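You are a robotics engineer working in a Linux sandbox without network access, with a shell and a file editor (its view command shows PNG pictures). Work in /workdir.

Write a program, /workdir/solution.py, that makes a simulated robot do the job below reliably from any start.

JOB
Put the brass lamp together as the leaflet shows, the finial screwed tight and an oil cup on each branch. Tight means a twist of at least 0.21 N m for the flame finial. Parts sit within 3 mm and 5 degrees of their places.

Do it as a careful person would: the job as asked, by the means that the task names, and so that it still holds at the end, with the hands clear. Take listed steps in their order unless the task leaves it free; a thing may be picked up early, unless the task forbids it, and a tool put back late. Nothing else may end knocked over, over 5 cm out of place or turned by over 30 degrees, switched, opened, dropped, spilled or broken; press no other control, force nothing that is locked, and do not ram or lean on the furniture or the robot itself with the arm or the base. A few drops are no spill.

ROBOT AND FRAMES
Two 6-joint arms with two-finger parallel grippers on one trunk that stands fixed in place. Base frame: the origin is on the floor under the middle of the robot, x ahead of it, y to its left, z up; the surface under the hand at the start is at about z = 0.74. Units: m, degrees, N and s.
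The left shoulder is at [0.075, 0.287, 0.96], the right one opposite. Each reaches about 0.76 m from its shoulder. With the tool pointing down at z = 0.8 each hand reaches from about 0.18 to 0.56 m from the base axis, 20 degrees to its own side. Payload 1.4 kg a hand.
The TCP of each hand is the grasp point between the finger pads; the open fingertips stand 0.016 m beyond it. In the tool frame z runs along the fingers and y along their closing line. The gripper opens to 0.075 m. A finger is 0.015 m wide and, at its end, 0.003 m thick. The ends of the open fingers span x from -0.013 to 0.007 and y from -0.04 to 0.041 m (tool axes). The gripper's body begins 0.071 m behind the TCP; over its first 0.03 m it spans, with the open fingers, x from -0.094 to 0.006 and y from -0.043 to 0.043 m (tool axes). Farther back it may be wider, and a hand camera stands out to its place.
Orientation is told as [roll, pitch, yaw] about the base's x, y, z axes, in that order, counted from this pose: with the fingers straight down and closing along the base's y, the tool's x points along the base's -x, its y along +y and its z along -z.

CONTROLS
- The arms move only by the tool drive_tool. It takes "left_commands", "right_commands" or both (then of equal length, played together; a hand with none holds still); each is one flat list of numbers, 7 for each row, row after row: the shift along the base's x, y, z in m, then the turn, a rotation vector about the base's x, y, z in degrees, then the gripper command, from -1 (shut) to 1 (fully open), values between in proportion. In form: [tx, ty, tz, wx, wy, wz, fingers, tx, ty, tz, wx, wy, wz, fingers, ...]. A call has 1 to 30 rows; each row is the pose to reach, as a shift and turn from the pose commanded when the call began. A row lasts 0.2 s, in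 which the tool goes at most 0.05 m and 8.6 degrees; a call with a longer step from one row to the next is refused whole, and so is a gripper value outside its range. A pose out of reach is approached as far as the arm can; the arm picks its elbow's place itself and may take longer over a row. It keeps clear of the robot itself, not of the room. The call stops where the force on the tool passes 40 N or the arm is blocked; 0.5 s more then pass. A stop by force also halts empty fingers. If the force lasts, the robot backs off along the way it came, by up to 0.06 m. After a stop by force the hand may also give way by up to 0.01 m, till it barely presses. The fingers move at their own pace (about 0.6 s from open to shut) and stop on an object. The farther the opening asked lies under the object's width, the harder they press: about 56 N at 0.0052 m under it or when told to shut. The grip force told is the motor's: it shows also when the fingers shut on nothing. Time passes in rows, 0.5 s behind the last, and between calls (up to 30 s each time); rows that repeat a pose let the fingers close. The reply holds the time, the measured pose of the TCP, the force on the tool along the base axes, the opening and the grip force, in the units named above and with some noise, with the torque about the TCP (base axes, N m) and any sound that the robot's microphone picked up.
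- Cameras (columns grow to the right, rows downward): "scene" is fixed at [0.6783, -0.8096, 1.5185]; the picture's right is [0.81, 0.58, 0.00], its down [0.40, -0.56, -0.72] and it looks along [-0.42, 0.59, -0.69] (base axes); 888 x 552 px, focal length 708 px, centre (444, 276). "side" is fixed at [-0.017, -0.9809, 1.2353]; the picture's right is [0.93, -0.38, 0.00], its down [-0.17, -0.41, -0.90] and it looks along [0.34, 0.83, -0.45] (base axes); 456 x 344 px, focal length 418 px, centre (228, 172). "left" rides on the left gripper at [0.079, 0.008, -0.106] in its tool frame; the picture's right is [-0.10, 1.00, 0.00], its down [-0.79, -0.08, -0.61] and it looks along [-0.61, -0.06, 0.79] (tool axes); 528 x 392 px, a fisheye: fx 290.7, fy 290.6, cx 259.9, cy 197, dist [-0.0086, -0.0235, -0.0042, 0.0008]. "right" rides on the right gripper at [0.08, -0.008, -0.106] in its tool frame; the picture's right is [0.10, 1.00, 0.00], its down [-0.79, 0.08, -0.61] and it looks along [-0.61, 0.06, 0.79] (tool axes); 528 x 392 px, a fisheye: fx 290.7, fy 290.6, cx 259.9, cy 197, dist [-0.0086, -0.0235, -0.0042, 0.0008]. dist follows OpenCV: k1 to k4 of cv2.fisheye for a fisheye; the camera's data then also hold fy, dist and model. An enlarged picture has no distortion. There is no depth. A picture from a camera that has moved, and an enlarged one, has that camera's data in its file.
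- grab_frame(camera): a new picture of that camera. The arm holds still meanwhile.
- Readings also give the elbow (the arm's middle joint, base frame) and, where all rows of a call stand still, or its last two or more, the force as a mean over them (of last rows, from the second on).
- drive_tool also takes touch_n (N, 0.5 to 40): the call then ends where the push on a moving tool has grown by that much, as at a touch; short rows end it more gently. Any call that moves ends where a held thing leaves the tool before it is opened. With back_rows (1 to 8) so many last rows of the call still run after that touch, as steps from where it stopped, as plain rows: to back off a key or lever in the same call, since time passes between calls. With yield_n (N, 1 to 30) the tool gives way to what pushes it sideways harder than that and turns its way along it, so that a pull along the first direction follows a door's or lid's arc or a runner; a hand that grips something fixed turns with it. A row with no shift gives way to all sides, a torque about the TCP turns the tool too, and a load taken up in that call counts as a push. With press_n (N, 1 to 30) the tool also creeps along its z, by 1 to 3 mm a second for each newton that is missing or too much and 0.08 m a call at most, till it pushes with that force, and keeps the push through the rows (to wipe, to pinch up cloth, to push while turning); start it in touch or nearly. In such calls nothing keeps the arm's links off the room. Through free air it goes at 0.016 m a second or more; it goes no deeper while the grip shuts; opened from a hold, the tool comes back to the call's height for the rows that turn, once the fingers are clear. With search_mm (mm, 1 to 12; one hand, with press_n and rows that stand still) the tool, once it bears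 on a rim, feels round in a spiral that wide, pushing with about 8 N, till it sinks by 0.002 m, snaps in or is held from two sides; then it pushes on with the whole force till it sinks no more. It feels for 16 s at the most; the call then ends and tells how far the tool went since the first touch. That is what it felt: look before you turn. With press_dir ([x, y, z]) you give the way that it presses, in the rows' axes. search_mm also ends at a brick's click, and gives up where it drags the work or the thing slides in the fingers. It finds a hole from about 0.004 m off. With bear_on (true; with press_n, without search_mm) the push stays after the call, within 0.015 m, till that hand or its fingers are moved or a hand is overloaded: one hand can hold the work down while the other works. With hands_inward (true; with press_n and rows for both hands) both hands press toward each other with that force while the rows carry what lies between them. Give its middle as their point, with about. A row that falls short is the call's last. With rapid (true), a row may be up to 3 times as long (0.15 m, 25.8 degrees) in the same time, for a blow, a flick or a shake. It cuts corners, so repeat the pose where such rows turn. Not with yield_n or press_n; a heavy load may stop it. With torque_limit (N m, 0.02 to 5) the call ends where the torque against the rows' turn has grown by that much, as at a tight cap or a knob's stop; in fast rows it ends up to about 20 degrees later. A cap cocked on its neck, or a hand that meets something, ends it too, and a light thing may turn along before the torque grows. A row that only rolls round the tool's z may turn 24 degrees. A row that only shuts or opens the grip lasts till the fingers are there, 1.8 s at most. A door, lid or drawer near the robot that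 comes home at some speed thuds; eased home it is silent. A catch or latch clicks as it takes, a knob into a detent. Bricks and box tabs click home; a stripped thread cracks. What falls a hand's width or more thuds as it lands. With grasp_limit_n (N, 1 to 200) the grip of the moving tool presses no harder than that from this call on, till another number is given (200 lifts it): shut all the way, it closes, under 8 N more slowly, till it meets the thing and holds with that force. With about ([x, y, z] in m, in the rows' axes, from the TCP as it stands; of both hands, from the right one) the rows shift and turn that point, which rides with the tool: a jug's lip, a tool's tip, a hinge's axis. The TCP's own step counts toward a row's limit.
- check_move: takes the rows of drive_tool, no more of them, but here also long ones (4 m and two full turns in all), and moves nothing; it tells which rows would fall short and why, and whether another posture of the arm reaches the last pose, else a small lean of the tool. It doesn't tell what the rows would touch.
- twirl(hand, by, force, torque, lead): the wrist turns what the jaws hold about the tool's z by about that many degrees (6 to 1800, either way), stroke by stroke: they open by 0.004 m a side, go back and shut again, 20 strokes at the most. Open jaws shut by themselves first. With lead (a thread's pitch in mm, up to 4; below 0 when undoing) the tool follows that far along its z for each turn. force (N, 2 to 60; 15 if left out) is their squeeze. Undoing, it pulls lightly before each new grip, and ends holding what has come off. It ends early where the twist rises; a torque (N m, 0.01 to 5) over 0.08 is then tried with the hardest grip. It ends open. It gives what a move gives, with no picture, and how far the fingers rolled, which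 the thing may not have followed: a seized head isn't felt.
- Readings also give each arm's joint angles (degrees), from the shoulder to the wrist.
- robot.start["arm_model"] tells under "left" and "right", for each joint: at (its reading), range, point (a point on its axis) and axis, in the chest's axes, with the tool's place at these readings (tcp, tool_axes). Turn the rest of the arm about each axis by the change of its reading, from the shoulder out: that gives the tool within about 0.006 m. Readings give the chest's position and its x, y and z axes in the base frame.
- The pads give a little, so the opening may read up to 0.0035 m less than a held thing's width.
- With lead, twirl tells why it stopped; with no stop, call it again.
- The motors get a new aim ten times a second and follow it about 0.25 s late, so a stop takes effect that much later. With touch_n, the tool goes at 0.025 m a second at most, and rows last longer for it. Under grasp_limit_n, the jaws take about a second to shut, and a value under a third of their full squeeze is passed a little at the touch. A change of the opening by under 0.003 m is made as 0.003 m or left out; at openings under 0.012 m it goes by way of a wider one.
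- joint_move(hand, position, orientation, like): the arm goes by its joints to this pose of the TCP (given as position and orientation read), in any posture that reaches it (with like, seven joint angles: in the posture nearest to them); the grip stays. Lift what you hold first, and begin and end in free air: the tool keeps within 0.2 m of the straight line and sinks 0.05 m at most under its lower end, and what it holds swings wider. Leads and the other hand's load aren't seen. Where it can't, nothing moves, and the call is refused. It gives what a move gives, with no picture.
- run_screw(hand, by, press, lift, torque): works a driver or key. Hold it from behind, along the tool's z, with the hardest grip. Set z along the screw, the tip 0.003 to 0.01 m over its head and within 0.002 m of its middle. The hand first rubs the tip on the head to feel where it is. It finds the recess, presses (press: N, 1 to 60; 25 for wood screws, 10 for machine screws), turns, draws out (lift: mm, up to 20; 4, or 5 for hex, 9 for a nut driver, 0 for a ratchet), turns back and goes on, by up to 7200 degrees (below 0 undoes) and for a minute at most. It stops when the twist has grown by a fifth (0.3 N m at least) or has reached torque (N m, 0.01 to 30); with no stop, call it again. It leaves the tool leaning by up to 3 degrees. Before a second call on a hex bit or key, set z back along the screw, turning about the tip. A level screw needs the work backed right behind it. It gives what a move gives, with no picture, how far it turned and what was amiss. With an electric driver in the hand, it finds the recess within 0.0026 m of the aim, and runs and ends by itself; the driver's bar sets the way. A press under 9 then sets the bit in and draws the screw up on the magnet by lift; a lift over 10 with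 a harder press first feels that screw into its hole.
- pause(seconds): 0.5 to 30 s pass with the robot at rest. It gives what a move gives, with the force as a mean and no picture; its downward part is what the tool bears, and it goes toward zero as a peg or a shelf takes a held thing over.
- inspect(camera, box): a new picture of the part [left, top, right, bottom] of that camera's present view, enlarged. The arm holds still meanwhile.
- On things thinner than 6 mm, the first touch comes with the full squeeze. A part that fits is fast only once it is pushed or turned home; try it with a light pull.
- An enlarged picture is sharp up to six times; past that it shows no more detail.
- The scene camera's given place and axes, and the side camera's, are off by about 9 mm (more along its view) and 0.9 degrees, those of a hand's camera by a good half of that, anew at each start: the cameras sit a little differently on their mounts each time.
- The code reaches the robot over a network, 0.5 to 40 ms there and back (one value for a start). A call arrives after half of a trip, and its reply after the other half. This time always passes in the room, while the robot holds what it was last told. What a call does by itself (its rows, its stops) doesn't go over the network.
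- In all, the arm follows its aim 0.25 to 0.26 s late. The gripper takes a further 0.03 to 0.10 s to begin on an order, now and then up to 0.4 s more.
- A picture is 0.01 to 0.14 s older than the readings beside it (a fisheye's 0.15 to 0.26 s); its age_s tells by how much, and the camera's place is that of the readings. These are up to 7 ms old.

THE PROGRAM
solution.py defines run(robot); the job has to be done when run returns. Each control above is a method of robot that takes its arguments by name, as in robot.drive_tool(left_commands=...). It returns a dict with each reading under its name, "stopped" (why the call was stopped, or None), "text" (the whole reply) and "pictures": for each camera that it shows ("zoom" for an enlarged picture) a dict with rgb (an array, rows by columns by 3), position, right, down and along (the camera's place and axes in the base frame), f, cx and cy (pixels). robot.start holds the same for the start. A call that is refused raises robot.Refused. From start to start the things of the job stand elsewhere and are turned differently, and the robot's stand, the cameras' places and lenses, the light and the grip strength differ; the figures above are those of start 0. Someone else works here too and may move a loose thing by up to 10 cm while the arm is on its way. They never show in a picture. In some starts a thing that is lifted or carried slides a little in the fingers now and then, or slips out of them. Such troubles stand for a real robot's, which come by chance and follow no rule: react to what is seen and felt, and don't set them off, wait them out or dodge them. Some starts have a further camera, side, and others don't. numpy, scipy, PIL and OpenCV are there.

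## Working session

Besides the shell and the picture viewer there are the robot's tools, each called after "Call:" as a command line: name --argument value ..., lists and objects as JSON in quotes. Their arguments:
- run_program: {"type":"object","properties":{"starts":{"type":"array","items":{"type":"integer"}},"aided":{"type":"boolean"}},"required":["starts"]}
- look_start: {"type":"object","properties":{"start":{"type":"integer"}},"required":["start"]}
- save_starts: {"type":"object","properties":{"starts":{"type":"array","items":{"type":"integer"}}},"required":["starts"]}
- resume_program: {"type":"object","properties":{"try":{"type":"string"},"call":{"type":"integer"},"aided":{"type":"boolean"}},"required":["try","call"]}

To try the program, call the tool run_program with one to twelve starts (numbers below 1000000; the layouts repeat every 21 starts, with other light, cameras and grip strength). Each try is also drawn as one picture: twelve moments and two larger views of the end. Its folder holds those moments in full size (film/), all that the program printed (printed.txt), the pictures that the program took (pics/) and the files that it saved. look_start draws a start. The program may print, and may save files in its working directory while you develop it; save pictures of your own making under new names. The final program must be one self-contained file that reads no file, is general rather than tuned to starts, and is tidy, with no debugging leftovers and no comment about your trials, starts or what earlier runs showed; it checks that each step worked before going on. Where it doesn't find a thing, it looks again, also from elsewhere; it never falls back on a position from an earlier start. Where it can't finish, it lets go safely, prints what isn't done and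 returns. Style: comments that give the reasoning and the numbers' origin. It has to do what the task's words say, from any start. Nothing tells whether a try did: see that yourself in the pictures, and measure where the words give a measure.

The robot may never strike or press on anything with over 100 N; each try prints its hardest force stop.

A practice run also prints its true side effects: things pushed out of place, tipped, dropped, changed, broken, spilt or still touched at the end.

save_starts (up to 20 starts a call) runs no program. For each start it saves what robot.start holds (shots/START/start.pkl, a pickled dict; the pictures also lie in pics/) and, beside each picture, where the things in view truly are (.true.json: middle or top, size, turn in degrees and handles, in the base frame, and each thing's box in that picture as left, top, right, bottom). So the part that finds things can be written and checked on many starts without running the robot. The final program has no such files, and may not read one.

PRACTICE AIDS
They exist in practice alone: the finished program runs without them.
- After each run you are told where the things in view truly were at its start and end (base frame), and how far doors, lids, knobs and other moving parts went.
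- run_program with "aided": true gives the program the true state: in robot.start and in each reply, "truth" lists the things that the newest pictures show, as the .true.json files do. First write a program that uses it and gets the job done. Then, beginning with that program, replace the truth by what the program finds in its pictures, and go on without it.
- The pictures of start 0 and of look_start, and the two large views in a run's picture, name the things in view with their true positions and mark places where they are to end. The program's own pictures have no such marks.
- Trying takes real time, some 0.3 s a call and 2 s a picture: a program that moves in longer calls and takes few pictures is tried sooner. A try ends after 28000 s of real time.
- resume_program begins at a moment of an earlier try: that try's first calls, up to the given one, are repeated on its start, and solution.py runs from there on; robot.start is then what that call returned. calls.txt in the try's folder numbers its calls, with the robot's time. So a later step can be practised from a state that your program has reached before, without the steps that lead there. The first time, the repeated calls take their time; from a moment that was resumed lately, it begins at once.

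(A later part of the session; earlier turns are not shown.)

```bash
cd /workdir/src; cat kin.py view.py shapes.py dims.py models.py
```

```text
import copy
from collections import Counter
from contextlib import contextmanager, suppress
from functools import partial
from itertools import product

import cv2
import numpy as np
from scipy.spatial import ConvexHull, cKDTree
from scipy.spatial.transform import Rotation

TABLE = 0.74                        # height of the table top, from the task
UP = np.array([0.0, 0.0, 1.0])
DOWN = np.diag([-1.0, 1.0, -1.0])   # the tool's axes at orientation [0, 0, 0]
SIDES = ('left', 'right')


class Trouble(Exception):
    """A step did not work out. The caller may try it another way."""


# --- Poses: 4 x 4 matrices, alone or in stacks ---------------------------------------------------------------

def norm(v):
    return np.linalg.norm(v, axis=-1)


def unit(v):
    v = np.asarray(v, float)
    return v / (norm(v)[..., None] + 1e-12)


def rot(v):
    """Rotation matrix of a rotation vector in radians."""
    v = np.asarray(v, float)
    a = np.sqrt((v * v).sum(-1))[..., None, None] + 1e-9
    K = np.zeros(v.shape + (3,))
    K[..., [2, 0, 1], [1, 2, 0]], K[..., [1, 2, 0], [2, 0, 1]] = v, -v
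    return np.eye(3) + np.sin(a) / a * K + (1 - np.cos(a)) / (a * a) * (K @ K)


def rotvec(R):
    return Rotation.from_matrix(R).as_rotvec()


def turn(axis, degrees):
    return rot(unit(axis) * np.radians(degrees)[..., None])


def angle(a, b):
    """Degrees between two directions."""
    return np.degrees(np.arccos(np.clip((unit(a) * unit(b)).sum(-1), -1, 1)))


def heading(v):
    return np.degrees(np.arctan2(v[..., 1], v[..., 0]))


def pose(R=np.eye(3), p=(0, 0, 0)):
    T = np.zeros(np.broadcast_shapes(np.shape(R)[:-2], np.shape(p)[:-1]) + (4, 4))
    T[..., :3, :3], T[..., :3, 3], T[..., 3, 3] = R, p, 1
    return T


def inv(T):
    back = np.swapaxes(T[..., :3, :3], -1, -2)
    return pose(back, -(back @ T[..., :3, 3:])[..., 0])


def apply(T, points):
    """The points (one, or a list) as each of the poses carries them."""
    points = np.asarray(points)
    return points @ np.swapaxes(T[..., :3, :3], -1, -2) + (T[..., None, :3, 3] if points.ndim > 1 else T[..., :3, 3])


def shifted(T, by):
    return pose(T[..., :3, :3], T[..., :3, 3] + by)


def about(point, R):
    """The turn R about a point."""
    return pose(R, point - R @ point)


def tilted(azimuth, tilt):
    """The tool leaning by tilt from straight down, its fingers toward azimuth and its camera underneath."""
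    return turn(UP, azimuth) @ turn([0, -1, 0], tilt) @ DOWN


# --- The arms' geometry, in closed form: lengths and joint ranges as robot.start['arm_model'] gives them -----

SHOULDER = {'left': np.array([0.06, 0.3, 0.96]), 'right': np.array([0.06, -0.3, 0.96])}
MIRROR = {'left': -1.0, 'right': 1.0}
UPPER, FORE, FORE_BEND, WRIST = 0.264, 0.2523, np.radians(13.76), 0.074
TCP = np.array([0.044, 0.0, 0.1663])        # from the wrist's middle, in tool axes
Q_LOW = np.array([-148, -88, 2, -88, 2, -118.0])
Q_HIGH = np.array([173, 118, 175, 88, 178, 118.0])


def forward(side, q):
    """For six joint angles: the tool's pose, a point on each joint's axis, and these axes."""
    s = MIRROR[side]
    a = np.moveaxis(np.radians(q), -1, 0)[..., None]
    out = np.cos(a[0]) * [1, 0, 0] + np.sin(a[0]) * [0, s, 0]
    across = np.cross(UP, out)

    def link(pitch):
        return out * np.sin(pitch) + UP * np.cos(pitch)

    shoulder = SHOULDER[side] + 0.02 * out
    elbow = shoulder + UPPER * link(a[1])
    knuckle = elbow + FORE * link(a[1] + a[2] - FORE_BEND)
    u, w = link(a[1] + a[2] + a[3]), link(a[1] + a[2] + a[3] + np.pi / 2)
    wrist = knuckle + WRIST * u
    z = u * np.sin(a[4]) + s * across * np.cos(a[4])
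    x = w * np.cos(a[5]) + s * np.cross(z, w) * np.sin(a[5])
    R = np.stack([x, np.cross(z, x), z], -1)
    return (pose(R, wrist + R @ TCP), np.stack([SHOULDER[side] + 0 * out, shoulder, elbow, knuckle, wrist, wrist], -2),
            np.stack([UP + 0 * out, across, across, across, w, z], -2))


def inverse(side, T):
    """Joint angles for a tool pose, and the room left: degrees to a joint's end or mm to full stretch."""
    s = MIRROR[side]
    R = T[..., :3, :3]
    W = T[..., :3, 3] - R @ TCP - SHOULDER[side]
    out = unit(W * [1, 1, 0])
    x, z = R[..., 0], R[..., 2]
    sideways = np.arcsin(np.clip((z * np.cross(UP, out)).sum(-1), -1, 1))
    pitch = np.arctan2((z * out).sum(-1), z[..., 2])
    pitch = np.where(pitch < -np.pi / 3, pitch + 2 * np.pi, pitch)
    w = out * np.cos(pitch)[..., None] - UP * np.sin(pitch)[..., None]
    roll = np.arctan2((x * np.cross(z, w)).sum(-1), (x * w).sum(-1))
    r, v = norm(W[..., :2]) - 0.02 - WRIST * np.sin(pitch), W[..., 2] - WRIST * np.cos(pitch)
    span = np.hypot(r, v)
    bend = np.arccos(np.clip((span ** 2 - UPPER ** 2 - FORE ** 2) / (2 * UPPER * FORE), -1, 1))
    lift = np.arctan2(r, v) - np.arctan2(FORE * np.sin(bend), UPPER + FORE * np.cos(bend))
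    q = np.degrees(np.stack([s * np.arctan2(W[..., 1], W[..., 0]), lift, bend + FORE_BEND,
                             pitch - lift - bend - FORE_BEND, np.pi / 2 - s * sideways, s * roll], -1))
    return q, np.minimum(np.minimum(q - Q_LOW, Q_HIGH - q).min(-1), (UPPER + FORE - span) * 1000)


def read_pose(reply, side):
    R = Rotation.from_euler('xyz', reply[side + '_orientation'], degrees=True).as_matrix() @ DOWN
    return pose(R, reply[side + '_position'])
from kin import *


class View:
    """One picture with its lens."""

    def __init__(self, pic):
        self.rgb = pic['rgb']
        self.h, self.w = self.rgb.shape[:2]
        U, _, Vt = np.linalg.svd(np.stack([pic['right'], pic['down'], pic['along']], 1))
        self.read = pose(U @ Vt, pic['position'])
        self.f, self.c = pic['f'], np.array([pic['cx'], pic['cy']])
        self.dist = pic.get('dist')
        if self.dist is None:
            self.c = self.c - 0.5
        self.levels = []

    def level(self, k):
        """The picture, smoothed against grain and halved k times."""
        while len(self.levels) <= k:
            self.levels.append(cv2.pyrDown(self.levels[-1]) if self.levels else
                               cv2.GaussianBlur(self.rgb.astype(np.float32), (0, 0), 0.8))
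        return self.levels[k]

    def project(self, P):
        """Pixels of points given in the camera's axes."""
        if self.dist is None:
            return P[..., :2] / np.maximum(P[..., 2:], 1e-3) * self.f + self.c
        r = np.hypot(P[..., 0], P[..., 1]) + 1e-9
        a = np.minimum(np.arctan2(r, P[..., 2]), 1.45)
        k, b = self.dist, a * a
        return P[..., :2] * (self.f * a * (1 + b * (k[0] + b * (k[1] + b * (k[2] + b * k[3])))) / r)[..., None] + self.c

    def rays(self, px):
        m = (np.asarray(px, float) - self.c) / self.f
        if self.dist is not None:
            d = np.hypot(m[..., 0], m[..., 1]) + 1e-9
            a, k = d, self.dist
            for _ in range(8):
                b = a * a
                a = np.minimum(d / (1 + b * (k[0] + b * (k[1] + b * (k[2] + b * k[3])))), 1.45)
            m = m * (np.tan(a) / d)[..., None]
        v = np.concatenate([m, np.ones_like(m[..., :1])], -1)
        return v / np.linalg.norm(v, axis=-1, keepdims=True)
from view import *

BRASS, HOLE, CREASE, PLAIN = range(4)


class Shape:
    """A solid made of convex pieces, with the sharp edges that show inside its outline."""

    def __init__(self, kind=BRASS):
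        self.kind = kind
        self.pts, self.hulls, self.lines = np.zeros((0, 3)), [], []
        self.planes = self.cloud = None
        self.mouth = np.inf

    def points(self, mm):
        mm = np.asarray(mm, float)
        index = len(self.pts) + np.arange(mm.size // 3).reshape(mm.shape[:-1])
        self.pts = np.vstack([self.pts, mm.reshape(-1, 3) / 1000])
        return index

    def piece(self, mm):
        self.hulls.append(self.points(mm).ravel())
        return self

    def lathe(self, profile, at=(0, 0), n=36):
        """A turned body from (radius, height) pairs, cut into convex pieces at its hollows."""
        rings = self.points([circle(r, z, n, at) for r, z in profile])
        d = np.diff(np.array(profile, float), axis=0)
        hollows = 1 + np.flatnonzero(d[:-1, 0] * d[1:, 1] - d[:-1, 1] * d[1:, 0] < 0)
        cuts = [0, *hollows, len(profile) - 1]
        self.hulls += [rings[a:b + 1].ravel() for a, b in zip(cuts, cuts[1:])]
        return self

    def edge(self, mm, kind, facing=1):
        """A closed sharp edge, counter-clockwise from above, on a face that looks up (1) or down (-1)."""
        i = self.points(mm)[::facing]
        self.lines.append(np.stack([i, np.roll(i, -1), 0 * i + kind, 0 * i + facing], 1))
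        return self

    def finish(self):
        self.lines = np.vstack(self.lines) if self.lines else np.zeros((0, 4), int)
        self.centre = (self.pts.min(0) + self.pts.max(0)) / 2
        self.radius = np.linalg.norm(self.pts - self.centre, axis=1).max()
        self.detail = 0.0015 if self.kind == PLAIN else self.radius / 14
        return self

    def bounds(self):
        """Supporting planes of each piece: its own faces where they are few, else an even choice of them."""
        if self.planes is None:
            planes, balls = [], []
            for h in self.hulls:
                P = self.pts[h]
                hull = ConvexHull(P, qhull_options='QJ')
                tri = P[hull.simplices]
                area = np.linalg.norm(np.cross(tri[:, 1] - tri[:, 0], tri[:, 2] - tri[:, 0]), axis=1)
                normals = hull.equations[:, :3]
                chosen, near = [], np.full(len(normals), -1.0)
                for _ in range(48):
                    chosen.append(normals[np.argmax((1 - near) * area ** 0.25)])
                    near = np.maximum(near, normals @ chosen[-1])
                N = np.array(chosen)
                planes.append(np.column_stack([N, (P @ N.T).max(0)]))
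                c = (P.min(0) + P.max(0)) / 2
                balls.append([*c, np.linalg.norm(P - c, axis=1).max()])
            self.planes, self.balls = np.array(planes), np.array(balls)
        return self.planes, self.balls

    def skin(self):
        """Points about 2 mm apart on the surface. The mouths of the bowls stay open."""
        if self.cloud is None:
            step, found = max(0.002, self.radius / 25), []
            for h in self.hulls:
                hull = ConvexHull(self.pts[h], qhull_options='QJ')
                for corners in self.pts[h][hull.simplices]:
                    if np.abs(corners[:, 2] - self.mouth).max() > 0.0003:
                        n = int(norm(corners - np.roll(corners, 1, 0)).max() / step * 1.5) + 1
                        i, j = np.triu_indices(n + 1)
                        found.append(np.stack([i, j - i, n - j], 1) / n @ corners)
            found = np.vstack(found)
            self.cloud = found[np.unique(np.rint(found / step), axis=0, return_index=True)[1]]
        return self.cloud

    def hides(self, eye, X, margin):
        """Which of the points X the shape, grown by margin, hides from the eye (all in its own axes)."""
        out = np.zeros(len(X), bool)
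        D = X - eye
        L2 = (D * D).sum(1)
        c = self.centre - eye
        t = np.clip(D @ c / L2, 0, 1)
        if not (np.linalg.norm(D * t[:, None] - c, axis=1) < self.radius + margin).any():
            return out
        planes, balls = self.bounds()
        C = balls[:, :3] - eye
        along = D @ C.T
        t = np.clip(along / L2[:, None], 0, 1)
        i, h = np.nonzero((C * C).sum(1) - 2 * t * along + t * t * L2[:, None] < (balls[:, 3] + margin) ** 2)
        room = (planes[..., 3] + margin - planes[..., :3] @ eye)[h]
        rate = np.einsum('ijk,ik->ij', planes[h, :, :3], D[i])
        t = room / np.where(np.abs(rate) < 1e-12, 1e-12, rate)
        enter = np.where(rate < 0, t, 0).max(1)
        leave = np.where(rate >= 0, t, 1).min(1)
        out[i[enter < leave]] = True
        return out

    def flat(self, T, size):
        """Outline polygons and mask as a pinhole camera aimed at the shape sees them; T: shape in the camera."""
        P = apply(T, self.pts)
        z = unit(apply(T, self.centre))
        x = unit(np.cross([0, 1, 0], z))
        Q = P @ np.stack([x, np.cross(z, x), z], 1)
        U = Q[:, :2] / np.maximum(Q[:, 2:], 0.01)
        U -= U.min(0)
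        U = (U * (size / U.max()) + 4).astype(np.float32)
        mask = np.zeros((size + 9, size + 9), np.uint8)
        loops = [h[cv2.convexHull(U[h], returnPoints=False)[:, 0]] for h in self.hulls]
        fixed = (U * 16).astype(np.int32)
        for loop in loops:
            cv2.fillConvexPoly(mask, fixed[loop], 1, cv2.LINE_8, 4)
        return P, U, loops, mask

    def contour(self, view, T, count, ends=False):
        """About count points of the outline and as many again, at most, of the sharp edges.

        Gives their ends and share along the model's edges, their pixels, outward normals and kinds."""
        P, U, loops, mask = self.flat(T, 360)
        a, b = np.concatenate(loops), np.concatenate([np.roll(loop, -1) for loop in loops])
        i, t = spaced(np.linalg.norm(U[b] - U[a], axis=1), 1300 / count)
        a, b = a[i], b[i]
        d = U[b] - U[a]
        out = d[:, ::-1] * [1, -1] / np.linalg.norm(d, axis=1, keepdims=True)
        probe = np.rint(U[a] + d * t[:, None] + 2.0 * out).astype(int)
        keep = mask[probe[:, 1], probe[:, 0]] == 0
        a, b, t = a[keep], b[keep], t[keep]
        kind = np.full(len(a), self.kind)
        if len(self.lines):
            eye = inv(T)[:3, 3]
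            sight = eye - self.pts[self.lines[:, 0]]
            L = self.lines[sight[:, 2] * self.lines[:, 3] > 0.12 * np.linalg.norm(sight, axis=1)]
            if len(L):
                i, u = spaced(np.linalg.norm(U[L[:, 1]] - U[L[:, 0]], axis=1), 1000 / count)
                L = L[i]
                X = self.pts[L[:, 0]] * (1 - u[:, None]) + self.pts[L[:, 1]] * u[:, None]
                keep = ~self.hides(eye, X + np.outer(L[:, 3], [0, 0, 0.0004]), -0.0003)
                a, b = np.concatenate([a, L[keep, 1]]), np.concatenate([b, L[keep, 0]])
                t, kind = np.concatenate([t, 1 - u[keep]]), np.concatenate([kind, L[keep, 2]])
        D = P[b] - P[a]
        X = P[a] + D * t[:, None]
        px = view.project(X)
        d = view.project(X + 0.01 * D) - px
        normal = d[:, ::-1] * [1, -1] / (np.linalg.norm(d, axis=1, keepdims=True) + 1e-12)
        if ends: return a, b, t, px, normal, kind  # DEV
        return self.pts[a] * (1 - t[:, None]) + self.pts[b] * t[:, None], px, normal, kind


def spaced(lengths, step):
    """Evenly spaced places along a chain of edges: edge numbers and shares."""
    ends = np.cumsum(lengths)
    s = np.arange(step / 2, ends[-1], step)
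    i = np.searchsorted(ends, s)
    return i, 1 - (ends[i] - s) / lengths[i]


def circle(r, z, n=36, at=(0, 0)):
    a = np.arange(n) * 2 * np.pi / n
    return np.stack([at[0] + r * np.cos(a), at[1] + r * np.sin(a), 0 * a + z], 1)


def ball(r, n=60):
    z = 1 - (2 * np.arange(n) + 1) / n
    a = np.arange(n) * 2.399963
    return r * np.stack([np.sqrt(1 - z * z) * np.cos(a), np.sqrt(1 - z * z) * np.sin(a), z], 1)


def rounded_box(low, high, r):
    low, high = np.array(low, float), np.array(high, float)
    corner = np.array([[1, 0, 0], [0, 1, 0], [0, 0, 1], [.71, .71, 0], [.71, 0, .71], [0, .71, .71], [.58, .58, .58]])
    signs = np.array([[x, y, z] for x in (-1, 1) for y in (-1, 1) for z in (-1, 1)])
    return (low + high) / 2 + signs[:, None] * ((high - low) / 2 - r + r * corner)


def lobed(shape, levels, floor):
    """A five-lipped bowl. Each level: height, and the radii 0, 3, 12, 24 and 36 degrees from a lip."""
    angles = np.radians([0, 3, 12, 24, 36, 48, 60, 69] + 72 * np.arange(5)[:, None]).ravel()
    rings = []
    for z, *radii in levels:
        r = np.tile(np.array(radii)[[0, 1, 2, 3, 4, 3, 2, 1]], 5)
        rings.append(np.stack([r * np.cos(angles), r * np.sin(angles), 0 * r + z], 1))
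    index = shape.points(rings)
    base = shape.points([circle(r, z, 20) for r, z in floor]).ravel()
    shape.hulls.append(np.concatenate([base, index.reshape(-1, 5, 8)[:, :, 2:7].ravel()]))
    shape.hulls += [index[:, np.arange(8 * k - 2, 8 * k + 3)].ravel() for k in range(5)]
    shape.mouth = levels[-1][0] / 1000
    return shape.edge(rings[-1], CREASE)
DIMS = {
 'foot': [(74.7, 2.3), (74.89, 6.68), (64.0, 8.0), (61.0, 11.0), (60.01, 15.62), (48.25, 20.61), (34.14, 26.34), (19.0, 32.0), (19.0, 36.0), (22.48, 37.03), (21.05, 40.52)],
 'rod': [(3.97, 41.0), (3.98, 205.0), (3.97, 205.2), (3.8, 217.31), (2.93, 219.0)],
 'dish': [(10.0, 0.0), (27.0, 1.6), (41.0, 4.6), (49.94, 10.5), (50.07, 11.01), (12.0, 19.0), (11.0, 20.0), (4.48, 20.0)],
 'stout': [(10.46, -0.0), (11.48, 1.69), (9.9, 4.91), (7.25, 7.48), (11.09, 9.63), (10.05, 10.93), (16.59, 14.87), (19.36, 17.52), (4.52, 40.0)],
 'slim': [(10.47, -0.0), (11.48, 1.68), (8.04, 7.71), (7.9, 9.88), (11.04, 12.0), (8.74, 13.87), (11.25, 18.67), (13.19, 22.27), (4.52, 50.0)],
 'ring': [(28.99, 18.0), (12.14, 24.8), (4.83, 4.52)],
 'bead': [(9.88, 0.0), (13.37, 1.97), (14.94, 5.01), (14.91, 7.0), (4.56, 14.0)],
 'bowl': [(12.0, 0.0), (29.8, 3.3), (9.37, 42.0, 42.84, 39.36, 38.55, 38.44), (16.86, 51.26, 50.64, 44.49, 42.68, 42.9), (12.0, 25.0), (11.0, 26.0), (4.46, 26.0)],
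 'cup': [(11.61, 0.0), (12.21, 0.61), (8.72, 6.55), (8.38, 10.02), (15.78, 12.91), (16.14, 18.5, 19.59, 18.91, 18.99, 17.5), (28.0, 25.07, 24.86, 22.39, 21.48, 21.6), (3.8, 0.0)],
 'finial': [(11.65, -0.0), (13.06, 1.35), (12.85, 9.94), (7.67, 14.34), (6.08, 16.29), (5.88, 20.66), (6.5, 19.21), (15.14, 29.41), (15.51, 33.55), (10.54, 45.83), (0.83, 58.39), (3.0, 0.6), (4.47, 0.0)],
 'branch': [(5.91, 4.39, 16.0), (-3.83, 9.8, 5.78, 16.44), (4.98,), (3.87, 14.08), (10.59, 25.03), (15.86, 26.89), (26.6, 25.51), (36.23, 8.67), (45.08, 7.28), (54.52, 8.06), (59.06, 13.95), (59.91,), (6.0, 16.71), (9.93, 19.62), (9.95, 21.72), (3.97, 28.61), (2.6, 30.66), (19.79, 15.34, 6.99, 1.42)],
 'finger': [(16.0, 4.79, -4.66, 0.0, 1.8, 1.8), (14.4, 6.33, -6.33, -0.24, 2.72, 2.31), (-12.92, 6.59, -30.9, 0.69, 6.58, 4.0), (-35.0, 6.9, -52.97, 1.97, 14.29, 6.0), (-56.0, 8.22, -85.0, 2.88, 20.8, 10.0)],
}
from shapes import *
from dims import DIMS


def mirrored(half, height):
    return list(half) + [(r, height - z) for r, z in half[::-1]]


def bore(s, r, height):
    return s.edge(circle(r, height, 24), HOLE).edge(circle(r, 0, 24), HOLE, -1)


def build(name, d):
    s = Shape(PLAIN if name in ('rod', 'finger') else BRASS)
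    if name == 'foot':
        s.lathe(d, n=48).edge(circle(*d[-1]), CREASE)
    elif name == 'rod':
        s.lathe(d, n=24)
    elif name == 'dish':
        bore(s.lathe(d[:5], n=48).lathe([(d[5][0], 9), *d[5:7]]), d[7][0], 20).edge(circle(*d[4], 48), CREASE)
        s.mouth = d[4][1] / 1000
    elif name in ('stout', 'slim'):
        h = 40 if name == 'stout' else 50
        bore(s.lathe(mirrored(d[:-1], h)), d[-1][0], h)
    elif name == 'bead':
        bore(s.lathe(mirrored(d[:-1], 14)[:4] + mirrored(d[:-1], 14)[5:]), d[-1][0], 14)
    elif name == 'ring':
        (R, h), (r0, r1), (w, b) = d
        bore(s.lathe([(R, 0), (R, h)], n=48), b, h).edge(circle(R, h, 48), CREASE)
        for k in range(4):
            s.edge(np.array([[r0, -w, h], [r1, -w, h], [r1, w, h], [r0, w, h]]) @ turn(UP, 90 * k).T, HOLE)
    elif name == 'bowl':
        bore(lobed(s, d[2:4], d[:2]).lathe([(d[4][0], 16), *d[4:6]]), d[6][0], 26)
    elif name == 'cup':
        lobed(s.lathe(d[:4], n=24), d[5:7], d[3:5]).edge(circle(d[7][0], 0, 24), HOLE, -1)
    elif name == 'finial':
        s.lathe(d[:6]).edge(circle(d[12][0], 0, 24), HOLE, -1)
        t, c = d[11]
        s.piece([[sx * (w - k), sy * (t - c + k), z - k * (i == 4)] for i, (w, z) in enumerate(d[6:11])
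                 for k in (0, c) for sx in (-1, 1) for sy in (-1, 1)])
    elif name == 'branch':
        (a, b, depth), (x0, x1, w, h), (r,) = d[:3]
        s.piece(rounded_box((-a, -b, -depth), (a, b, 0), 1.2)).piece(rounded_box((x0, -w, 0), (x1, w, h), 1.5))
        joints = [s.points(ball(r) + [x, 0, z]) for x, z in d[3:11]]
        s.hulls += [np.concatenate(pair) for pair in zip(joints, joints[1:])]
        at = (d[11][0], 0)
        s.lathe(d[12:15], at, 24).lathe([(d[15][0], d[14][1]), *d[15:17]], at, 16)
        x, z, r, t = d[17]
        s.piece([circle(r, y, 16)[:, [0, 2, 1]] + [x, 0, z] for y in (-t, t)])
    elif name == 'finger':
        cuts = [s.points([[front, gap, z], [back, gap, z], [back, gap + u, z], [front, gap + t, z]])
                for z, front, back, gap, t, u in d]
        s.hulls += [np.concatenate(pair) for pair in zip(cuts, cuts[1:])]
    return s.finish()


def flipped(shape):
    """The mirror image across the plane y = 0."""
    s = Shape(shape.kind)
    s.pts, s.hulls = shape.pts * [1, -1, 1], shape.hulls
    return s.finish()


SHAPE = {name: build(name, d) for name, d in DIMS.items()}
SHAPE['thumb'] = flipped(SHAPE['finger'])
SHAPE['tip'] = Shape(PLAIN).lathe([(4.0, 185), *DIMS['rod'][2:]], n=24).finish()
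# Two things that are only in the way: the wooden block, and the leaflet, an A3 sheet that leans back by 30 degrees.
SHAPE['block'] = Shape(PLAIN).piece(rounded_box((-47.5, -95, 0), (47.5, 95, 18), 0.3)).finish()
SHAPE['leaflet'] = Shape(PLAIN).piece(rounded_box((0, -210, 4), (4, 210, 301), 0.3) @ turn([0, 1, 0], 30).T).finish()
SHAPE['palm'] = Shape(PLAIN).piece(rounded_box((-100, -62, -85), (12, 62, -50), 1)).finish()


def jaws(width):
    """Both fingers at an opening, as one shape."""
    s = Shape(PLAIN)
    for sign in (1, -1):
        s.hulls += [len(s.pts) + h for h in SHAPE['finger'].hulls]
        s.pts = np.vstack([s.pts, (SHAPE['finger'].pts + [0, width / 2, 0]) * [1, sign, 1]])
    return s.finish()
```

```bash
cd /workdir/src; cat belief.py edges.py dev.py
```

```text
from models import *


# --- What is known of every pose, and how well ---------------------------------------------------------------

def doubt(shift, degrees, axes=np.eye(3)):
    """Covariance of a pose from its doubts (m, degrees) along the given axes."""
    C = np.zeros((6, 6))
    C[:3, :3] = axes * np.square(shift) @ axes.T
    C[3:, 3:] = axes * np.square(np.radians(degrees)) @ axes.T
    return C


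def lever(r):
    """How the small motion (shift, turn) of one point shows at another, r away on the same body."""
    J = np.eye(6)
    J[:3, 3:] = [[0, r[2], -r[1]], [-r[2], 0, r[0]], [r[1], -r[0], 0]]
    return J


def difference(T, base):
    return np.concatenate([T[:3, 3] - base[:3, 3], rotvec(T[:3, :3] @ base[:3, :3].T)])


def nudged(T, x):
    return pose(rot(x[3:]) @ T[:3, :3], T[:3, 3] + x[:3])


class Belief:
    """One Kalman filter over the cameras, the arms' errors and the parts.

    A picture only tells where a thing is against its camera. The filter shares each such reading out, so
    that a look at a known part also corrects the arm that carries the camera."""

    def __init__(self):
        self.members, self.cov = [], np.zeros((0, 0))

    def enrol(self, member, size):
        self.members.append(member)
        self.cov = np.pad(self.cov, (0, size))
        return slice(len(self.cov) - size, len(self.cov))

    def against(self, frame, other, at):
        """How the frame moves against the other (or the room) at a point, for each unknown."""
        return frame.motion(at) - (other.motion(at) if other else 0)

    def spread(self, frame, other, at):
        H = self.against(frame, other, at)
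        return H @ self.cov @ H.T

    def learn(self, frame, other, T, A, b):
        """Take in a reading: near the pose T, the frame's log likelihood has slope b and curvature A."""
        seen = inv(other.T) @ T
        moved = np.zeros(len(self.cov))
        for _ in range(3):
            H = self.against(frame, other, frame.T[:3, 3])
            gain = self.cov @ H.T @ np.linalg.inv(np.eye(6) + A @ H @ self.cov @ H.T)
            step = gain @ (b + A @ (difference(other.T @ seen, frame.T) + H @ moved)) - moved
            moved += step
            for member in self.members:
                member.nudge(step[member.index])
        self.cov = self.cov - gain @ A @ H @ self.cov
        self.cov = (self.cov + self.cov.T) / 2


class Frame:
    """A pose that rides on a parent frame, or stands in the room."""

    def __init__(self, belief, T, cov, parent=None):
        self.belief, self.index = belief, belief.enrol(self, 6)
        self.put(T, cov, parent)

    @property
    def T(self):
        return self.parent.T @ self.local if self.parent else self.local

    def axes(self):
        return np.kron(np.eye(2), self.parent.T[:3, :3] if self.parent else np.eye(3))

    def put(self, T, cov, parent=None):
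        """Forget the past: the frame is at T with that doubt, both in base axes."""
        self.parent, self.local = parent, inv(parent.T) @ T if parent else T.copy()
        self.belief.cov[self.index] = self.belief.cov[:, self.index] = 0
        self.loosen(cov)

    def loosen(self, cov):
        self.belief.cov[self.index, self.index] += self.axes().T @ cov @ self.axes()

    def nudge(self, x):
        self.local = nudged(self.local, x)

    def motion(self, at):
        J = self.parent.motion(at) if self.parent else np.zeros((6, len(self.belief.cov)))
        J[:, self.index] = lever(at - self.T[:3, 3]) @ self.axes()
        return J
from belief import *
from dev import *


# --- Fitting a shape to the edges in a picture ---------------------------------------------------------------

def brassiness(rgb):
    """Brass takes the blue out of whatever it mirrors, even the dark table; nothing else near it does."""
    return np.log((rgb[..., 1] + 5) / (rgb[..., 2] + 5))


def edge_score(inner, outer, step, kind):
    """How well a change of colour suits an edge of that kind, 0 to 1. step: the change right at the place."""
    light = (inner.sum(-1) + outer.sum(-1)) / 6 + 25
    sharp = np.sqrt((step * step).sum(-1)) / light
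    sharp = sharp / (sharp + 0.12)
    b = brassiness(inner)
    within = np.clip(0.5 + 2.5 * b, 0.35, 1)    # never nothing: at a grazing angle brass looks white
    brass = within * (0.55 + 0.45 * np.clip((b - brassiness(outer)) / 0.35, -0.6, 1))
    hole = np.clip((outer[..., 1] - inner[..., 1]) / light * 2.5, 0, 1)
    return sharp * np.choose(kind, [brass, hole, 0.6 * within, 0.8])


class Trace:
    """The edges of one shape in one picture, pulled from a first guess onto what the picture shows.

    camera and guess are poses in the base frame, cov is the doubt of the guess against the camera, and
    hidden(eye, points) tells which points other things hide."""
    POINTS = 110        # along a whole outline
    READINGS = 25       # errors of neighbouring points go together: an outline is worth about so many
    BLUR = 0.0006       # radians by which a camera's blur may swell a bright thing
    SLACK = 0.0002      # m: how far the real edges lie off the drawn shapes

    def __init__(self, view, camera, shape, guess, cov, hidden):
        self.view, self.camera, self.shape, self.hidden = view, camera, shape, hidden
        self.guess, self.cov, self.T = guess, cov, guess
        self.quality = self.surprise = self.share = 0.0

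    def draw(self):
        """Lay out points along the visible edges; false if there are too few."""
        view, seen = self.view, inv(self.camera) @ self.T
        centre = apply(seen, self.shape.centre)
        if centre[2] < 0.02:
            return False
        X, px, normal, kind = self.shape.contour(view, seen, self.POINTS)
        keep = (px > 2).all(1) & (px < [view.w - 3, view.h - 3]).all(1)
        if keep.any():
            keep[keep] = ~self.hidden(self.camera[:3, 3], apply(self.T, X[keep]))
        self.X, self.px, self.normal, self.kind = X[keep], px[keep], normal[keep], kind[keep]
        self.share = keep.mean()
        self.scale = view.f / np.linalg.norm(centre)
        self.sigma = np.hypot(0.35, self.SLACK * self.scale)
        return keep.sum() > 11

    def probe(self, reach):
        """Score the picture along each point's normal, reach pixels either way, and keep the peaks."""
        k = int(np.clip(np.ceil(np.log2(reach / 12)), 0, 3))
        n = int(np.ceil(reach / 2 ** k)) + 3
        s = np.arange(-n, n + 1.0)
        at = (self.px[:, None] / 2 ** k + self.normal[:, None] * s[:, None]).astype(np.float32)
        line = cv2.remap(self.view.level(k), at[..., 0], at[..., 1], cv2.INTER_LINEAR,
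                         borderMode=cv2.BORDER_REPLICATE)
        step = line[:, 3:-1] - line[:, 1:-3]
        score = edge_score(line[:, :-4], line[:, 4:], step, self.kind[:, None])
        g = np.sqrt((step * step).sum(-1))
        before, here, after = g[:, :-2], g[:, 1:-1], g[:, 2:]
        peak = (here >= before) & (here > after)
        self.score = score[:, 1:-1] * peak
        self.place = (s[3:-3] + 0.5 * (before - after) / np.where(peak, before - 2 * here + after, 1e9)) * 2 ** k
        self.grain = 2 ** k

    def offsets(self):
        """How far the points are now from where they were drawn, and how that changes with the pose."""
        world = apply(self.T, self.X)
        P = (world - self.camera[:3, 3]) @ self.camera[:3, :3]
        px = self.view.project(P[:, None] + 1e-5 * np.eye(4, 3))
        slope = np.einsum('ij,njk->nki', self.camera[:3, :3], (px[:, :3] - px[:, 3:]) / 1e-5)
        return px[:, 3] - self.px, np.concatenate([slope, np.cross((world - self.T[:3, 3])[:, None], slope)], 2)

    def match(self, width):
        """Pair each point with the best peak about width pixels near; gives slopes, gaps and weights."""
        moved, slope = self.offsets()
        width = max(width, 1.2 * self.grain, 2 * self.sigma)
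        gap = self.place - (moved * self.normal).sum(1)[:, None]
        pull = self.score / (1 + (gap / width) ** 2) ** 2
        best = np.arange(len(gap)), pull.argmax(1)
        self.gap, self.found = gap[best], self.score[best]
        weight = pull[best] * self.READINGS / self.POINTS / max(self.sigma, 0.3 * width) ** 2
        return np.einsum('nk,nki->ni', self.normal, slope), self.gap, weight

    def solve(self, J, gap, weight, swell=0.0):
        """One step of least squares between the gaps and the first guess.

        The whole outline may be swollen by some pixels, so a thin thing's width says little of its distance."""
        self.A, b = J.T @ (J * weight[:, None]), J.T @ (weight * gap)
        if swell:
            alike = weight * (self.kind != CREASE)
            share = J.T @ alike / (alike.sum() + swell ** -2)
            self.A, b = self.A - np.outer(share, J.T @ alike), b - share * (alike @ gap)
        before = difference(self.T, self.guess)
        pull = np.linalg.solve(np.eye(6) + self.A @ self.cov, b + self.A @ before)
        after = self.cov @ pull
        self.T, self.b, self.surprise = nudged(self.guess, after), pull, float(pull @ after)

    def shift(self, by):
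        """Move the shape so that its outline shifts by so many pixels."""
        for _ in range(2):
            moved, slope = self.offsets()
            weight = 1 / len(moved) / (1 + 0.0005 * self.scale) ** 2
            self.solve(slope.reshape(-1, 6), (by - moved).ravel(), np.full(moved.size, weight))

    def refine(self, reaches):
        """Draw, match and solve, looking ever less far (m) for the edges. Gives the share borne out."""
        self.quality = 0.0
        for reach in reaches:
            if not self.draw():
                return 0.0
            reach = max(reach * self.scale, 3.0)
            self.probe(reach)
            for share in (0.6, 0.35, 0.2):
                self.solve(*self.match(share * reach), np.hypot(0.6 * self.sigma, self.BLUR * self.view.f))
        self.match(0)
        self.quality = float(np.mean(np.clip(self.found / 0.3, 0, 1) * (np.abs(self.gap) < 1 + 1.6 * self.sigma)))
        return self.quality

    def slide(self, reach):
        """The best few shifts of the whole outline within reach pixels."""
        detail = min(self.shape.detail * self.scale, reach / 5)
        k = int(np.clip(np.floor(np.log2(max(detail, 1))), 0, 3))
        n = int(np.ceil(reach / 2 ** k))
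        at = np.rint(self.px / 2 ** k).astype(int)
        low, pad = at.min(0), n + 3
        high = at.max(0) + 2 * pad + 1
        image = cv2.copyMakeBorder(self.view.level(k), pad, pad + 1, pad, pad + 1, cv2.BORDER_REPLICATE)
        image = image[low[1]:high[1], low[0]:high[0]]
        at = at - low + pad
        steps = np.array([[1, 0], [1, 1], [0, 1], [-1, 1], [-1, 0], [-1, -1], [0, -1], [1, -1]])
        way = np.rint(np.arctan2(self.normal[:, 1], self.normal[:, 0]) * 4 / np.pi).astype(int) % 8
        total = np.zeros((2 * n + 1, 2 * n + 1), np.float32)
        for w, kind in set(zip(way, self.kind)):
            mine = at[(way == w) & (self.kind == kind)]
            (x0, y0), (x1, y1), (dx, dy) = mine.min(0) - n - 1, mine.max(0) + n + 2, steps[w]
            inner, outer = image[y0 - dy:y1 - dy, x0 - dx:x1 - dx], image[y0 + dy:y1 + dy, x0 + dx:x1 + dx]
            along = image[y0 + dx:y1 + dx, x0 - dy:x1 - dy] - image[y0 - dx:y1 - dx, x0 + dy:x1 + dy]
            step = outer - inner
            a, b = (step * step).sum(-1), (along * along).sum(-1)
            score = (edge_score(inner, outer, step, kind) * a / (a + 2 * b + 4)).astype(np.float32)
            score = (score + cv2.dilate(score, np.ones((3, 3)))) / 2
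            for x, y in mine - [x0, y0]:
                total += score[y - n:y + n + 1, x - n:x + n + 1]
        grid = np.arange(-n, n + 1) * 2.0 ** k
        total = total * (1 - 0.2 * (grid ** 2 + grid[:, None] ** 2) / reach ** 2)
        y, x = np.nonzero(total >= cv2.dilate(total, np.ones((5, 5))))
        order = np.argsort(-total[y, x])[:3]
        return [np.array([grid[x[i]], grid[y[i]]]) for i in order if total[y[i], x[i]] > 0.6 * total.max()]

    @property
    def worth(self):
        """Quality, less a toll for lying far outside the doubt of the guess."""
        return self.quality - 0.01 * max(self.surprise - 8, 0)

    def search(self, starts=()):
        """The best fit within the doubt of the guess, begun from the guess and from any further poses."""
        best = copy.copy(self)
        for T in (self.guess, *starts):
            self.T = T
            if not self.draw():
                continue
            slope = self.offsets()[1].mean(0)
            reach = 3.5 * np.sqrt(np.linalg.eigvalsh(slope @ self.cov @ slope.T)[-1] + 1e-9)
            near = reach < max(0.002 * self.scale, 3)
            for by in [None] if near else self.slide(min(reach + 2, 250)):
                trial = copy.copy(self)
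                if by is not None:
                    trial.shift(by)
                trial.refine((0.002, 0.001) if near and not starts else (0.003, 0.002, 0.001))
                best = trial if trial.worth > best.worth else best
                if best.worth > 0.85:
                    return best
        return best
import os, time, cv2, numpy as np
np.set_printoptions(precision=1, suppress=True, linewidth=170)
class DEV:
    f = None; n = 0; calls = 0; on = True; t0 = time.time(); pics = True; dump = False
def log(*a):
    if not DEV.on: return
    if DEV.f is None: DEV.f = open('log.txt', 'w')
    print('%4d' % DEV.calls, *[round(float(x), 2) if isinstance(x, (float, np.floating)) else x for x in a], file=DEV.f, flush=True)
def show(t, name, need):
    if not DEV.on: return
    DEV.n += 1
    d = (t.T[:3, 3] - t.guess[:3, 3]) * 1000
    log('   fit#%d %s %s q %.2f sur %.0f share %.2f' % (DEV.n, getattr(t.view, 'name', ''), name, t.quality, t.surprise, t.share), d, '' if t.worth >= need else 'REJECTED')
    if DEV.dump==2 and t.view.dist is None and name!='jaws' and t.scale>2500:
        import pickle; os.makedirs('dump',exist_ok=True); v=t.view
        pickle.dump(dict(name=name,png=cv2.imencode('.png',v.rgb)[1],f=v.f,c=v.c,C=t.camera,T=t.T,q=t.quality,cam=v.name,solids=getattr(t.hidden,'solids',None)),open('dump/%04d.pkl'%DEV.n,'wb'))
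    if not DEV.pics or not hasattr(t, 'px') or not len(t.px): return
    import copy
    t = copy.copy(t)
    if not t.draw(): return
    t.probe(4); t.match(0)
    c = (t.px.min(0) + t.px.max(0)) / 2; h = np.ptp(t.px, axis=0).max() * .7 + 8; s = 300 / (2 * h)
    im = cv2.warpAffine(t.view.rgb[:, :, ::-1].copy(), np.array([[s, 0, 150 - c[0] * s], [0, s, 150 - c[1] * s]]), (300, 300))
    for p, g, f in zip(t.px, t.gap, t.found):
        ok = f > 0.15 and abs(g) < 1 + 1.6 * t.sigma
        cv2.circle(im, tuple(np.rint(((p - c) * s + 150) * 16).astype(int)), 16, (0, 255, 0) if ok else (255, 0, 255), -1, cv2.LINE_AA, 4)
    os.makedirs('fits', exist_ok=True); cv2.imwrite('fits/%04d.jpg' % DEV.n, im, [cv2.IMWRITE_JPEG_QUALITY, 85])
class Counted:
    def __init__(self, robot): self.robot = robot; self.start = robot.start; self.Refused = robot.Refused; self.truth = robot.start.get('truth')
    def __getattr__(self, name):
        def call(**kw):
            r = getattr(self.robot, name)(**kw); DEV.calls += 1; self.last = r
            if 'ound' in r.get('text', ''): log('SOUND', [l for l in r['text'].split('\n') if 'ound' in l])
            return r
        return call
```

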